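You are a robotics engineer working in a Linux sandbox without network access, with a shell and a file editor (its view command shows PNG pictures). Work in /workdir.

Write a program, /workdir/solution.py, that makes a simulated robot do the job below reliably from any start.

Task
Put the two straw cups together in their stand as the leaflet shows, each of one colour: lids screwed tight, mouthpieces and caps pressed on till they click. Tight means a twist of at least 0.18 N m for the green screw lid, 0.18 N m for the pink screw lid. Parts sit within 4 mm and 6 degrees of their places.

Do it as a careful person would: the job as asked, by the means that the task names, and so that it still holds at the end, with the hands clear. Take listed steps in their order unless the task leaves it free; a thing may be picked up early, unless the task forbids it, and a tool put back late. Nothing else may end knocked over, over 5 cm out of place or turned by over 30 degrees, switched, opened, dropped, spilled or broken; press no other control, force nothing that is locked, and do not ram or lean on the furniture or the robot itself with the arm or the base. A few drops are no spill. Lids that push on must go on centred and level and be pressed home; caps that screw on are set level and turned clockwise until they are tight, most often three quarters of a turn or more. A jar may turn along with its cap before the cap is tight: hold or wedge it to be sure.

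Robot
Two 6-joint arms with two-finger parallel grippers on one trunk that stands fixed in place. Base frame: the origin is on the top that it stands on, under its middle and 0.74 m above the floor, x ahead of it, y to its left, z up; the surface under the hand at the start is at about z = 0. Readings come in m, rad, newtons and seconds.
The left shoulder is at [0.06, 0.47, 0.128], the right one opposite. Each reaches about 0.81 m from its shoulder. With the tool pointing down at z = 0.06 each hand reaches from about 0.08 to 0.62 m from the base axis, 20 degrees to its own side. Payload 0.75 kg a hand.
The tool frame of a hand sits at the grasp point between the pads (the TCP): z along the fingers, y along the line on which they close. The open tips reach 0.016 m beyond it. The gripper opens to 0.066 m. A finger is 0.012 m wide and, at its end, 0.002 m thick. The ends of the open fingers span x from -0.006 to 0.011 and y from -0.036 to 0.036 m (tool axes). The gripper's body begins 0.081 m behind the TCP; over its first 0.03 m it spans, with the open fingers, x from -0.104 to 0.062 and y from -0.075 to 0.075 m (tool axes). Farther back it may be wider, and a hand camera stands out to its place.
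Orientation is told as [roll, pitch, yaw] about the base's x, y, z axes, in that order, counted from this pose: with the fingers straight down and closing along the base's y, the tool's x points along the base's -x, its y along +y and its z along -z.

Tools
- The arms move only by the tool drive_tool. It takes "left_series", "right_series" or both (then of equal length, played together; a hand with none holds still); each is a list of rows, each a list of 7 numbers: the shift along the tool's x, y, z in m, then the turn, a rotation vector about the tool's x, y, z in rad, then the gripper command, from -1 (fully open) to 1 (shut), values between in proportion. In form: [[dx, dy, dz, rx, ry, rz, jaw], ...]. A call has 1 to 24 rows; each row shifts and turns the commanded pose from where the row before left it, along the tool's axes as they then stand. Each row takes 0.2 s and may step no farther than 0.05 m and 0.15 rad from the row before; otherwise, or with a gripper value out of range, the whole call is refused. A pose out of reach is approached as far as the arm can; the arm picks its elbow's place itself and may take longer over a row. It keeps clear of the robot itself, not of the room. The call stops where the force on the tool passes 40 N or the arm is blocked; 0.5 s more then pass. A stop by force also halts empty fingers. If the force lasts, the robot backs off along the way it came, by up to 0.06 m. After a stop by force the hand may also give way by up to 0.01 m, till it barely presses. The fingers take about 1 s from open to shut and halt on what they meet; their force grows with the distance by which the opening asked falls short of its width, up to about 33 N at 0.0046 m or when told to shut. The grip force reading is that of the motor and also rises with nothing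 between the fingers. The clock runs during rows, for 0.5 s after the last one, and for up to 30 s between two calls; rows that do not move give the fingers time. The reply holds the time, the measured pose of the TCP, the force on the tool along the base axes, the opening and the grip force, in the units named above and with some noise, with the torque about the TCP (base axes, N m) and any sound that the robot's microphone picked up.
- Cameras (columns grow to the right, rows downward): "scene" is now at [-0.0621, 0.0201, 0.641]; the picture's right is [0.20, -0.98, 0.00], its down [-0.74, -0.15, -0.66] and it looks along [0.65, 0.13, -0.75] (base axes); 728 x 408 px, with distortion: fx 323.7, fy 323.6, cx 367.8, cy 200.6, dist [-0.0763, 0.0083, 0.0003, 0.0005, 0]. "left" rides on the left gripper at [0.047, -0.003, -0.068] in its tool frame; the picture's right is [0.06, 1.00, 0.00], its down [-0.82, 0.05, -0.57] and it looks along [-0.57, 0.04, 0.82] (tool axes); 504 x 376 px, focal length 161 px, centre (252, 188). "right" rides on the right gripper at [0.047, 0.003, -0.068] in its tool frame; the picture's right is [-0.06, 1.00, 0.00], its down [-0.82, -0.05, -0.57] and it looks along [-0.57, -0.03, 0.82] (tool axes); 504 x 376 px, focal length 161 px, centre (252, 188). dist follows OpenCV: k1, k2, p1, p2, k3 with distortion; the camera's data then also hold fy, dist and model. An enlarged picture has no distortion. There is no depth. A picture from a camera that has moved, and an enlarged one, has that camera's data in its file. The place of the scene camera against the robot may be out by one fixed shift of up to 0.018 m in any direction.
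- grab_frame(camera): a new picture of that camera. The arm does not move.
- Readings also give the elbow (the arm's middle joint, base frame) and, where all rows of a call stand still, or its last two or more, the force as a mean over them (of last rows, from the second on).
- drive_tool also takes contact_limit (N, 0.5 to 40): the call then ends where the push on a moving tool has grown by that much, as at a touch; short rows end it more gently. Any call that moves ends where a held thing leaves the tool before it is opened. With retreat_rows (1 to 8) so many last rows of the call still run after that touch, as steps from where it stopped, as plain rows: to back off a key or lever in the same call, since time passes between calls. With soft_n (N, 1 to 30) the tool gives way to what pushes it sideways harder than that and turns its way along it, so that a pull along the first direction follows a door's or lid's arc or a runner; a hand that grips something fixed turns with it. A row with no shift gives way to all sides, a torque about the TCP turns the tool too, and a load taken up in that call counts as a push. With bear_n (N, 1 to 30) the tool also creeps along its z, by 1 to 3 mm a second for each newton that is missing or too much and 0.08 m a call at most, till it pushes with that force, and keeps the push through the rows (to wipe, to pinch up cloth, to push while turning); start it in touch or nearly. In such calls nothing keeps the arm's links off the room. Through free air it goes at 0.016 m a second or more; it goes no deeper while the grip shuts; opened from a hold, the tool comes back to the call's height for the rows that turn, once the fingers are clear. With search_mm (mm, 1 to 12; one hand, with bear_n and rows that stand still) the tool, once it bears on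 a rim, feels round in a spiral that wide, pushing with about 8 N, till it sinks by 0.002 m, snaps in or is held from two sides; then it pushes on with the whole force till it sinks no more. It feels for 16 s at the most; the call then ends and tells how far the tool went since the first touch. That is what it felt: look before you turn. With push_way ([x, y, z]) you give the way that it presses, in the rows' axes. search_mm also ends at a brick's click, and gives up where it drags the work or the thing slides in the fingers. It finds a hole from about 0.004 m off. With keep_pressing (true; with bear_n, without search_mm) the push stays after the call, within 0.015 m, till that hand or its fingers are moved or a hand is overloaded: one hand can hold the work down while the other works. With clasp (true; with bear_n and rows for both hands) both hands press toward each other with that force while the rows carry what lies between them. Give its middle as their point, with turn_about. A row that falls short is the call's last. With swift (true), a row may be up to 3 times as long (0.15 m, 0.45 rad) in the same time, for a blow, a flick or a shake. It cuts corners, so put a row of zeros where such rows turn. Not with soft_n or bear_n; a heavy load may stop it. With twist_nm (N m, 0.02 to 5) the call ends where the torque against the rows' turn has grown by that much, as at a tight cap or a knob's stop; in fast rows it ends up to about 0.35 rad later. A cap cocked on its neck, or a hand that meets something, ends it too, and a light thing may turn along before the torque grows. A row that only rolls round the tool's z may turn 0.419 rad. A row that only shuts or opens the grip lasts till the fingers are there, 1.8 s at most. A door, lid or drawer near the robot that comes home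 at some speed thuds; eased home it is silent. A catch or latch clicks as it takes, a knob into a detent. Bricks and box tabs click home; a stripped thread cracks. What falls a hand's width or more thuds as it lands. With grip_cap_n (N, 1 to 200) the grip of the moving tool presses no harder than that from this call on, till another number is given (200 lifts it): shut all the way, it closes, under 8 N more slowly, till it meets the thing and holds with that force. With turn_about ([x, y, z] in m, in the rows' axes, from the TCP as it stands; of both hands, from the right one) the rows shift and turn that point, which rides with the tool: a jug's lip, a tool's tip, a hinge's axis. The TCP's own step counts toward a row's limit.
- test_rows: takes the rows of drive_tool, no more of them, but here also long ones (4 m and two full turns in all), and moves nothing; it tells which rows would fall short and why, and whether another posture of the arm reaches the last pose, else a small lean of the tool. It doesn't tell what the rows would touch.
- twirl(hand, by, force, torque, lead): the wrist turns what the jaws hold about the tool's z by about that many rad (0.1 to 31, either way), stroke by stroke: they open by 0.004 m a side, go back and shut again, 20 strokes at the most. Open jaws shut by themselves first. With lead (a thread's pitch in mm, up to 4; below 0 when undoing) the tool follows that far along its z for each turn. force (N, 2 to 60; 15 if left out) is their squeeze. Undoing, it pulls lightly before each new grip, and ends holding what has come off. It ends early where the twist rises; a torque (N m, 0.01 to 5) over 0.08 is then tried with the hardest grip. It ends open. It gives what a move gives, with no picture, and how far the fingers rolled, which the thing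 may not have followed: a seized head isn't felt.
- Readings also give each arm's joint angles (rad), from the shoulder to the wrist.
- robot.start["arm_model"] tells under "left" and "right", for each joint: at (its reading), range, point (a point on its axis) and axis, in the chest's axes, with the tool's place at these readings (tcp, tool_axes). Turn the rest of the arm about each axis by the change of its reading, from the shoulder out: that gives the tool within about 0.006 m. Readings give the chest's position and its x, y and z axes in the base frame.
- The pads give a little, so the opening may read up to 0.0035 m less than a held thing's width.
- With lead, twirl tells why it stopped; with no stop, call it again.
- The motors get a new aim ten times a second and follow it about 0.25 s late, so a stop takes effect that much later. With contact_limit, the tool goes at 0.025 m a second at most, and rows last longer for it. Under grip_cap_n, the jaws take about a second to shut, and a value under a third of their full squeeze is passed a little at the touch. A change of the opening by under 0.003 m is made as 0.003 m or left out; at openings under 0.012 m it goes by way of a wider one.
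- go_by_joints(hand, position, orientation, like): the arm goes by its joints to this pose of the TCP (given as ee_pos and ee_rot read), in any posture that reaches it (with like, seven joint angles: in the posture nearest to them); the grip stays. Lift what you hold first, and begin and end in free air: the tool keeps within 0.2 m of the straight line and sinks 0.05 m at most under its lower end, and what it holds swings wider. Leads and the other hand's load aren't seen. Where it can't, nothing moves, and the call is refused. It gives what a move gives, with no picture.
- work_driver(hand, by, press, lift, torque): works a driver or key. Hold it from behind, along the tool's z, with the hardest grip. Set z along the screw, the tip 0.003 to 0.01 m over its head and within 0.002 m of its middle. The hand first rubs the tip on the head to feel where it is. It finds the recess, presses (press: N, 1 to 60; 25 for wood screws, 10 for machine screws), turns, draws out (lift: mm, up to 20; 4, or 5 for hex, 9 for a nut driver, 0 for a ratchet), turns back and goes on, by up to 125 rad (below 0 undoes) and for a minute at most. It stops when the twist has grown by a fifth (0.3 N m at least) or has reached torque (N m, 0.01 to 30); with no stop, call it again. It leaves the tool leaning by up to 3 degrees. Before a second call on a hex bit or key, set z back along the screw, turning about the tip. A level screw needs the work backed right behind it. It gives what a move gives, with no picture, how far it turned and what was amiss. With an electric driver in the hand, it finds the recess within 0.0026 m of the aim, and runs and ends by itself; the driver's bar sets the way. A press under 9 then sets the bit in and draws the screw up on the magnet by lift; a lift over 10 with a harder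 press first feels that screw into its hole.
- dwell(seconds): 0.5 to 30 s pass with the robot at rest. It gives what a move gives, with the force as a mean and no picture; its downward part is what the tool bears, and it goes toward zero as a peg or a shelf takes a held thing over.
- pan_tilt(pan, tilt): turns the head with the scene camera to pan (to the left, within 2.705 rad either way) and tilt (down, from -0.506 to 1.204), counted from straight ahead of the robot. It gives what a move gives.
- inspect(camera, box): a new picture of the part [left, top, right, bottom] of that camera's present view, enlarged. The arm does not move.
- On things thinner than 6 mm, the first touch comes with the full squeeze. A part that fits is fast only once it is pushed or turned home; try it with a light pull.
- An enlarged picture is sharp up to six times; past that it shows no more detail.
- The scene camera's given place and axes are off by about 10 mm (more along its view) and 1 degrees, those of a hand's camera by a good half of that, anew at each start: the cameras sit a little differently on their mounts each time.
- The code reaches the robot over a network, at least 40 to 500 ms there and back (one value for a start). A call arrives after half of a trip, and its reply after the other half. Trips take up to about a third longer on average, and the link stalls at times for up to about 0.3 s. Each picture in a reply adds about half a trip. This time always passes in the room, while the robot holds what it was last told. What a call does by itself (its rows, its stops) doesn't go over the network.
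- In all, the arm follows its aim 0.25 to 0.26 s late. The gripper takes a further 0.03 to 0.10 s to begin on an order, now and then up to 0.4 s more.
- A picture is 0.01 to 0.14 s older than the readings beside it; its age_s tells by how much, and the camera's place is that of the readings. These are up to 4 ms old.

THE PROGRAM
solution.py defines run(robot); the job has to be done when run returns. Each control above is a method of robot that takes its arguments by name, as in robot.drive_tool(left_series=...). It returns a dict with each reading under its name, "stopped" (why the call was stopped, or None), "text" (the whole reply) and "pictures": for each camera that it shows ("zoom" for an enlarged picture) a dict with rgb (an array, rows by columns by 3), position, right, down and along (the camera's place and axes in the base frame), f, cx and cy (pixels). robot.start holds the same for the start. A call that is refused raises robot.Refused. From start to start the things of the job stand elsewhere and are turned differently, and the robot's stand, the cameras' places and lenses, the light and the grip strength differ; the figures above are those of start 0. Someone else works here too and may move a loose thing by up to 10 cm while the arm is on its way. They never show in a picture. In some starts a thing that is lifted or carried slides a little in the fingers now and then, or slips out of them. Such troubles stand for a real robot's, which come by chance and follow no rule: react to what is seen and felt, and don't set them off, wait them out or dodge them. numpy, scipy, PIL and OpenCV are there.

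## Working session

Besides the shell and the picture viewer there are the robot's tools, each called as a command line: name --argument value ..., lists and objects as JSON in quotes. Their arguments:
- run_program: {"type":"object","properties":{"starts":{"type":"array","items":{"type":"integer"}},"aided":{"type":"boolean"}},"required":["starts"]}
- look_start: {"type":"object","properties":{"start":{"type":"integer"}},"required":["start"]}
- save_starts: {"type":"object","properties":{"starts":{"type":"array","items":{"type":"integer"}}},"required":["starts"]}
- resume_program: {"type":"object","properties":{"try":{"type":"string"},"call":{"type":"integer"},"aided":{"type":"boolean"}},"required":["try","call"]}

Start 0 reads:
time: 0.0
left_ee_pos: [0.321, 0.4246, 0.2993]
left_ee_rot: [0.002, 0.009, 0.002]
left_contact_force: [-0.4, -0.1, 0.0]
left_torque: [-0.06, -0.05, 0.0]
left_finger_gap: 0.066
left_grasp_force: 0.1
left_joint angles: [0.173, -0.279, 0.0, 1.628, 0.0, 1.803, 0.175]
left_elbow: [0.035, 0.474, 0.433]
right_ee_pos: [0.3953, -0.4694, 0.2033]
right_ee_rot: [0.002, 0.014, 0.002]
right_contact_force: [0.2, -0.7, 0.3]
right_torque: [0.0, 0.03, 0.0]
right_finger_gap: 0.066
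right_grasp_force: 0.0
right_joint angles: [0.002, -0.066, 0.0, 1.731, 0.002, 1.491, -0.002]
right_elbow: [0.1, -0.47, 0.4311]
chest position: [-0.0002, -0.0, 0.128]
chest axes: [[1.0, 0.0, 0.0], [0.0, 1.0, 0.0], [0.0, 0.0, 1.0]]
head pan, tilt: [0.202, 0.85]
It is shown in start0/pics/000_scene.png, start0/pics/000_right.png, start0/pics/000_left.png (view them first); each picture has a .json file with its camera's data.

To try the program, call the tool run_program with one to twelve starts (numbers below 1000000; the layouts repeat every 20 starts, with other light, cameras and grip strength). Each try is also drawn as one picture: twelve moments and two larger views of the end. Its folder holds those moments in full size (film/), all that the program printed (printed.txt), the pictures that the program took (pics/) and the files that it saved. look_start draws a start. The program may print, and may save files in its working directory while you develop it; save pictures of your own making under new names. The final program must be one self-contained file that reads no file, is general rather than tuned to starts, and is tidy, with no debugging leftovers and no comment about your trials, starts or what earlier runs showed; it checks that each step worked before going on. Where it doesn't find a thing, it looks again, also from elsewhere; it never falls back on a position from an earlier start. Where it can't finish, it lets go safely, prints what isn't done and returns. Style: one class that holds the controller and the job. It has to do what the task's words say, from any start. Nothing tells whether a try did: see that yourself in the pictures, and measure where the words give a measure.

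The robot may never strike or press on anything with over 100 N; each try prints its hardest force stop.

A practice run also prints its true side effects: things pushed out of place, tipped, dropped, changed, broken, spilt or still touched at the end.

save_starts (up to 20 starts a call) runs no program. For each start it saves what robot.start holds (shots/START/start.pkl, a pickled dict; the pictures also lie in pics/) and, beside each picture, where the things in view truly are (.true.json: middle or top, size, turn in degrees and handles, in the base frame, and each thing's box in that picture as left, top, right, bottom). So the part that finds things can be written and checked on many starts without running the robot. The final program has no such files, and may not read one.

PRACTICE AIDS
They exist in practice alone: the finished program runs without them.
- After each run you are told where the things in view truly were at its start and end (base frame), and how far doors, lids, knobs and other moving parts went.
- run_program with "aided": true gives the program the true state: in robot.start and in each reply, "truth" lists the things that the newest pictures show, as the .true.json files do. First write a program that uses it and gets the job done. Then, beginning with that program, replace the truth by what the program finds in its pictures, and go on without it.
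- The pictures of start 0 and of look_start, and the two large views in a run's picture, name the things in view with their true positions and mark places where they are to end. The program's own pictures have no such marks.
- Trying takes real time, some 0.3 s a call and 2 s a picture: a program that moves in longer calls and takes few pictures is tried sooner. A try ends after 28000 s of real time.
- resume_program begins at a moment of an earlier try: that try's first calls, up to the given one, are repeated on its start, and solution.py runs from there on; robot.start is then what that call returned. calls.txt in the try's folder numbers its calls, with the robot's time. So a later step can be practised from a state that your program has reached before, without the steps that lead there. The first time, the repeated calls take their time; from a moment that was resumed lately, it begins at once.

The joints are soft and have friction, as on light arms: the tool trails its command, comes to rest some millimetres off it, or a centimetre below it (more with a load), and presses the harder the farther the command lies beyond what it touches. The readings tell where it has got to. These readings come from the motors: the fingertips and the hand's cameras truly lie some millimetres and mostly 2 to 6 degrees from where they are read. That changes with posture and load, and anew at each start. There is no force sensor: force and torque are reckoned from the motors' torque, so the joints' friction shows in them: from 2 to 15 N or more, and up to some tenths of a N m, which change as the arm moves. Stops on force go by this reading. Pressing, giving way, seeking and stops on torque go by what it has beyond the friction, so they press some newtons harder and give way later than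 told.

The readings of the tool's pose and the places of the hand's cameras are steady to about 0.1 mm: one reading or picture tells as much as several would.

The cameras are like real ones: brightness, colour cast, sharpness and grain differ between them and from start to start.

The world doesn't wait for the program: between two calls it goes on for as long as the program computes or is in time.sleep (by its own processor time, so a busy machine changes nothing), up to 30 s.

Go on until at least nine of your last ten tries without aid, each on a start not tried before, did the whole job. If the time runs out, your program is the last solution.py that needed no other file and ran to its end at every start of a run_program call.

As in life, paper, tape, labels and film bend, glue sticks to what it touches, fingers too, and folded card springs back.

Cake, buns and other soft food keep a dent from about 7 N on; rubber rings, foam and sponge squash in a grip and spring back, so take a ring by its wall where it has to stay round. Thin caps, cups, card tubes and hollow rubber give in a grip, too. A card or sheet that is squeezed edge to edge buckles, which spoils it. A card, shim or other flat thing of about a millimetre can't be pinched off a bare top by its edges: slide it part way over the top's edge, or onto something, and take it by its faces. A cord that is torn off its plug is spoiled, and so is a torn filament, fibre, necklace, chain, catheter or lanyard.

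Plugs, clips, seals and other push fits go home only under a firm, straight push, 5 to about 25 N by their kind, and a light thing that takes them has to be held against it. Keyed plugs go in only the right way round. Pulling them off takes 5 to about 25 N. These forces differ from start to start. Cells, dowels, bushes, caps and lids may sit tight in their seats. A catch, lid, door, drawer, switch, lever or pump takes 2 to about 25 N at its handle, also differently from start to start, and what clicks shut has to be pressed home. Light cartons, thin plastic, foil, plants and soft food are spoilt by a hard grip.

```bash
cd /workdir; ls -laR . | head -50; cat start0/pics/*.json; nproc; free -g
```

```text
.:
total 16
drwxr-xr-x  4 agent agent 4096 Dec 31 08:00 .
drwxr-xr-x 22 root  root  4096 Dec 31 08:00 ..
drwxr-xr-x  2 agent agent 4096 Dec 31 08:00 pics
drwxr-xr-x  3 agent agent 4096 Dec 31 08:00 start0

./pics:
total 8
drwxr-xr-x 2 agent agent 4096 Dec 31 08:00 .
drwxr-xr-x 4 agent agent 4096 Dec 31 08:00 ..

./start0:
total 12
drwxr-xr-x 3 agent agent 4096 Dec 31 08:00 .
drwxr-xr-x 4 agent agent 4096 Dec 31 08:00 ..
drwxr-xr-x 2 agent agent 4096 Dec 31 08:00 pics

./start0/pics:
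total 936
drwxr-xr-x 2 agent agent   4096 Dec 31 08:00 .
drwxr-xr-x 3 agent agent   4096 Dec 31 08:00 ..
-rw-r--r-- 1 agent agent    198 Jan  1  1970 000_left.json
-rw-r--r-- 1 agent agent 242818 Jan  1  1970 000_left.png
-rw-r--r-- 1 agent agent    200 Jan  1  1970 000_right.json
-rw-r--r-- 1 agent agent 261273 Jan  1  1970 000_right.png
-rw-r--r-- 1 agent agent    275 Jan  1  1970 000_scene.json
-rw-r--r-- 1 agent agent 427093 Jan  1  1970 000_scene.png
{"position": [0.2747, 0.4222, 0.3676], "right": [-0.0626, 0.9981, 0.0016], "down": [0.8219, 0.0506, 0.5673], "along": [0.5662, 0.0369, -0.8235], "f": 161.3, "cx": 252.0, "cy": 188.0, "age_s": 0.042}{"position": [0.3491, -0.4669, 0.2725], "right": [0.057, 0.9983, -0.0003], "down": [0.8251, -0.0469, 0.5631], "along": [0.5621, -0.0323, -0.8264], "f": 161.3, "cx": 252.0, "cy": 188.0, "age_s": 0.031}{"position": [-0.0621, 0.0201, 0.641], "right": [0.2014, -0.9795, 0.0], "down": [-0.7358, -0.1513, -0.6601], "along": [0.6466, 0.133, -0.7512], "f": 323.7, "cx": 367.8, "cy": 200.6, "fy": 323.6, "dist": [-0.0763, 0.0083, 0.0003, 0.0005, 0], "model": "radial", "age_s": 0.025}2
               total        used        free      shared  buff/cache   available
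Mem:               3           0           3           0           0           3
Swap:              0           0           0
```

View /workdir/start0/pics/000_scene.png

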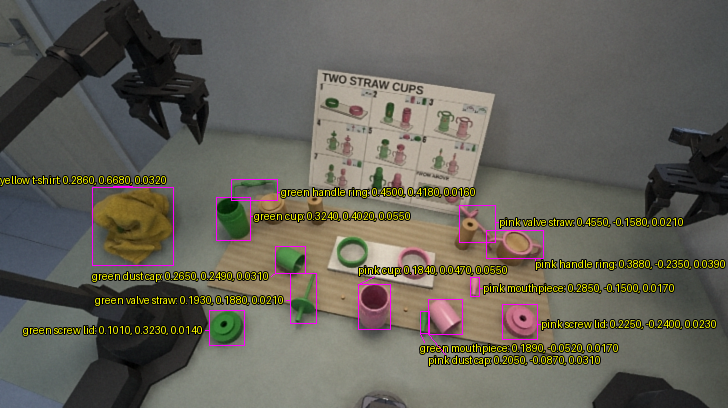

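View /workdir/start0/pics/000_right.png

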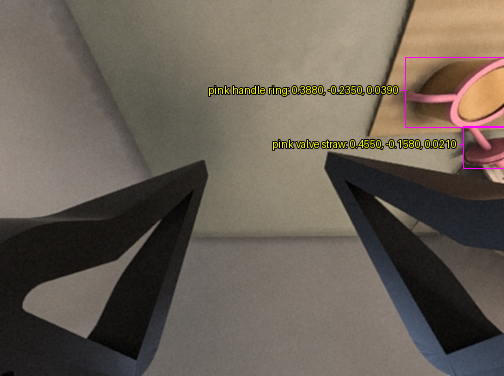

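View /workdir/start0/pics/000_left.png

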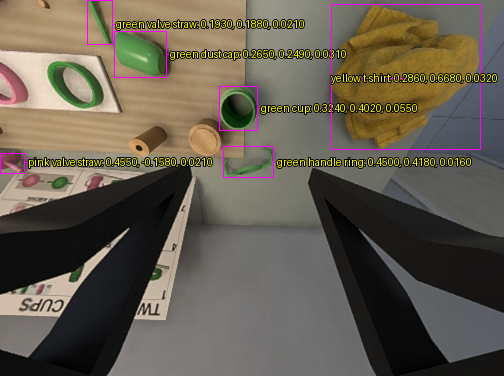

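save_starts --starts '[0,1,2,3,4,5,6,7,8,9,10,11,12,13,14,15,16,17,18,19]'

```text
shots/0: start.pkl, pics/000_scene.true.json, pics/000_right.true.json, pics/000_left.true.json
shots/1: start.pkl, pics/000_scene.true.json, pics/000_right.true.json, pics/000_left.true.json
shots/2: start.pkl, pics/000_scene.true.json, pics/000_right.true.json, pics/000_left.true.json
shots/3: start.pkl, pics/000_scene.true.json, pics/000_right.true.json, pics/000_left.true.json
shots/4: start.pkl, pics/000_scene.true.json, pics/000_right.true.json, pics/000_left.true.json
shots/5: start.pkl, pics/000_scene.true.json, pics/000_right.true.json, pics/000_left.true.json
shots/6: start.pkl, pics/000_scene.true.json, pics/000_right.true.json, pics/000_left.true.json
shots/7: start.pkl, pics/000_scene.true.json, pics/000_right.true.json, pics/000_left.true.json
shots/8: start.pkl, pics/000_scene.true.json, pics/000_right.true.json, pics/000_left.true.json
shots/9: start.pkl, pics/000_scene.true.json, pics/000_right.true.json, pics/000_left.true.json
shots/10: start.pkl, pics/000_scene.true.json, pics/000_right.true.json, pics/000_left.true.json
shots/11: start.pkl, pics/000_scene.true.json, pics/000_right.true.json, pics/000_left.true.json
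shots/12: start.pkl, pics/000_scene.true.json, pics/000_right.true.json, pics/000_left.true.json
shots/13: start.pkl, pics/000_scene.true.json, pics/000_right.true.json, pics/000_left.true.json
shots/14: start.pkl, pics/000_scene.true.json, pics/000_right.true.json, pics/000_left.true.json
shots/15: start.pkl, pics/000_scene.true.json, pics/000_right.true.json, pics/000_left.true.json
shots/16: start.pkl, pics/000_scene.true.json, pics/000_right.true.json, pics/000_left.true.json
shots/17: start.pkl, pics/000_scene.true.json, pics/000_right.true.json, pics/000_left.true.json
shots/18: start.pkl, pics/000_scene.true.json, pics/000_right.true.json, pics/000_left.true.json
shots/19: start.pkl, pics/000_scene.true.json, pics/000_right.true.json, pics/000_left.true.json
```

```bash
cd /workdir; ls -laR shots | head -40; cat shots/0/pics/*scene*.true.json; python3 -V; pip list 2>/dev/null
```

```text
shots:
total 88
drwxr-xr-x 22 agent agent 4096 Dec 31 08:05 .
drwxr-xr-x  5 agent agent 4096 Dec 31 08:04 ..
drwxr-xr-x  3 agent agent 4096 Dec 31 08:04 0
drwxr-xr-x  3 agent agent 4096 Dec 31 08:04 1
drwxr-xr-x  3 agent agent 4096 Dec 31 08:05 10
drwxr-xr-x  3 agent agent 4096 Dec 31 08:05 11
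drwxr-xr-x  3 agent agent 4096 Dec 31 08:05 12
drwxr-xr-x  3 agent agent 4096 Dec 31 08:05 13
drwxr-xr-x  3 agent agent 4096 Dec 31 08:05 14
drwxr-xr-x  3 agent agent 4096 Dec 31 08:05 15
drwxr-xr-x  3 agent agent 4096 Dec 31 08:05 16
drwxr-xr-x  3 agent agent 4096 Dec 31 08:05 17
drwxr-xr-x  3 agent agent 4096 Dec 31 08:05 18
drwxr-xr-x  3 agent agent 4096 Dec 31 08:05 19
drwxr-xr-x  3 agent agent 4096 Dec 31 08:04 2
drwxr-xr-x  3 agent agent 4096 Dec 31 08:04 3
drwxr-xr-x  3 agent agent 4096 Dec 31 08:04 4
drwxr-xr-x  3 agent agent 4096 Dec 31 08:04 5
drwxr-xr-x  3 agent agent 4096 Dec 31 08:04 6
drwxr-xr-x  3 agent agent 4096 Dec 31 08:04 7
drwxr-xr-x  3 agent agent 4096 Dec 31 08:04 8
drwxr-xr-x  3 agent agent 4096 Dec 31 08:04 9

shots/0:
total 2000
drwxr-xr-x  3 agent agent    4096 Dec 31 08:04 .
drwxr-xr-x 22 agent agent    4096 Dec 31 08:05 ..
drwxr-xr-x  2 agent agent    4096 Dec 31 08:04 pics
-rw-r--r--  1 agent agent 2032912 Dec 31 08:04 start.pkl

shots/0/pics:
total 956
drwxr-xr-x 2 agent agent   4096 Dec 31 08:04 .
drwxr-xr-x 3 agent agent   4096 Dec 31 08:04 ..
-rw-r--r-- 1 agent agent    198 Jan  1  1970 000_left.json
-rw-r--r-- 1 agent agent 242217 Jan  1  1970 000_left.png
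-rw-r--r-- 1 agent agent   2293 Jan  1  1970 000_left.true.json
-rw-r--r-- 1 agent agent    200 Jan  1  1970 000_right.json
{"time_s": 0.0, "things": [{"name": "green cup", "centre": [0.324, 0.402, 0.055], "size": [0.06, 0.06, 0.092], "yaw": 107.0, "tilt": 0, "foot_top_z": [0.009, 0.101], "box": [216, 197, 250, 240]}, {"name": "green handle ring", "centre": [0.45, 0.418, 0.016], "size": [0.121, 0.065, 0.047], "yaw": -69.0, "tilt": 53, "foot_top_z": [-0.024, 0.056], "box": [231, 179, 277, 200]}, {"name": "green valve straw", "centre": [0.193, 0.188, 0.021], "size": [0.05, 0.05, 0.114], "yaw": -86.0, "tilt": 81, "foot_top_z": [-0.017, 0.059], "box": [290, 273, 316, 323]}, {"name": "pink cup", "centre": [0.184, 0.047, 0.055], "size": [0.06, 0.06, 0.092], "yaw": 169.0, "tilt": 0, "foot_top_z": [0.009, 0.101], "box": [358, 284, 390, 329]}, {"name": "pink handle ring", "centre": [0.388, -0.235, 0.039], "size": [0.121, 0.065, 0.047], "yaw": -90.0, "tilt": 0, "foot_top_z": [0.015, 0.062], "box": [486, 230, 543, 258]}, {"name": "pink valve straw", "centre": [0.455, -0.158, 0.021], "size": [0.05, 0.05, 0.114], "yaw": -55.0, "tilt": 81, "foot_top_z": [-0.022, 0.064], "box": [459, 205, 495, 242]}, {"name": "green screw lid", "centre": [0.101, 0.323, 0.014], "size": [0.06, 0.06, 0.027], "yaw": -161.0, "tilt": 0, "foot_top_z": [0.0, 0.027], "box": [209, 310, 244, 345]}, {"name": "green mouthpiece", "centre": [0.189, -0.052, 0.017], "size": [0.017, 0.017, 0.038], "yaw": -89.0, "tilt": 90, "foot_top_z": [0.007, 0.028], "box": [420, 311, 429, 333]}, {"name": "green dust cap", "centre": [0.265, 0.249, 0.031], "size": [0.045, 0.045, 0.056], "yaw": 163.0, "tilt": 90, "foot_top_z": [0.005, 0.058], "box": [275, 246, 305, 273]}, {"name": "pink screw lid", "centre": [0.225, -0.24, 0.023], "size":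 [0.06, 0.06, 0.027], "yaw": -90.0, "tilt": 0, "foot_top_z": [0.009, 0.036], "box": [502, 304, 537, 339]}, {"name": "pink mouthpiece", "centre": [0.285, -0.15, 0.017], "size": [0.017, 0.017, 0.038], "yaw": -94.0, "tilt": 90, "foot_top_z": [0.007, 0.028], "box": [470, 277, 479, 296]}, {"name": "pink dust cap", "centre": [0.205, -0.087, 0.031], "size": [0.045, 0.045, 0.056], "yaw": 131.0, "tilt": 90, "foot_top_z": [0.002, 0.06], "box": [428, 299, 462, 334]}, {"name": "yellow t-shirt", "centre": [0.286, 0.668, 0.032], "corners": [[0.186, 0.597, 0.004], [0.235, 0.567, 0.004], [0.403, 0.715, 0.008], [0.33, 0.767, 0.002]], "top_z": 0.111, "own_corners": [[0.29, 0.589, 0.001], [0.282, 0.661, 0.001], [0.384, 0.717, 0.001], [0.209, 0.613, 0.001]], "lies_open": 0.21, "neck": [0.309, 0.752, 0.005], "box": [92, 187, 173, 265]}]}Python 3.13.15
```

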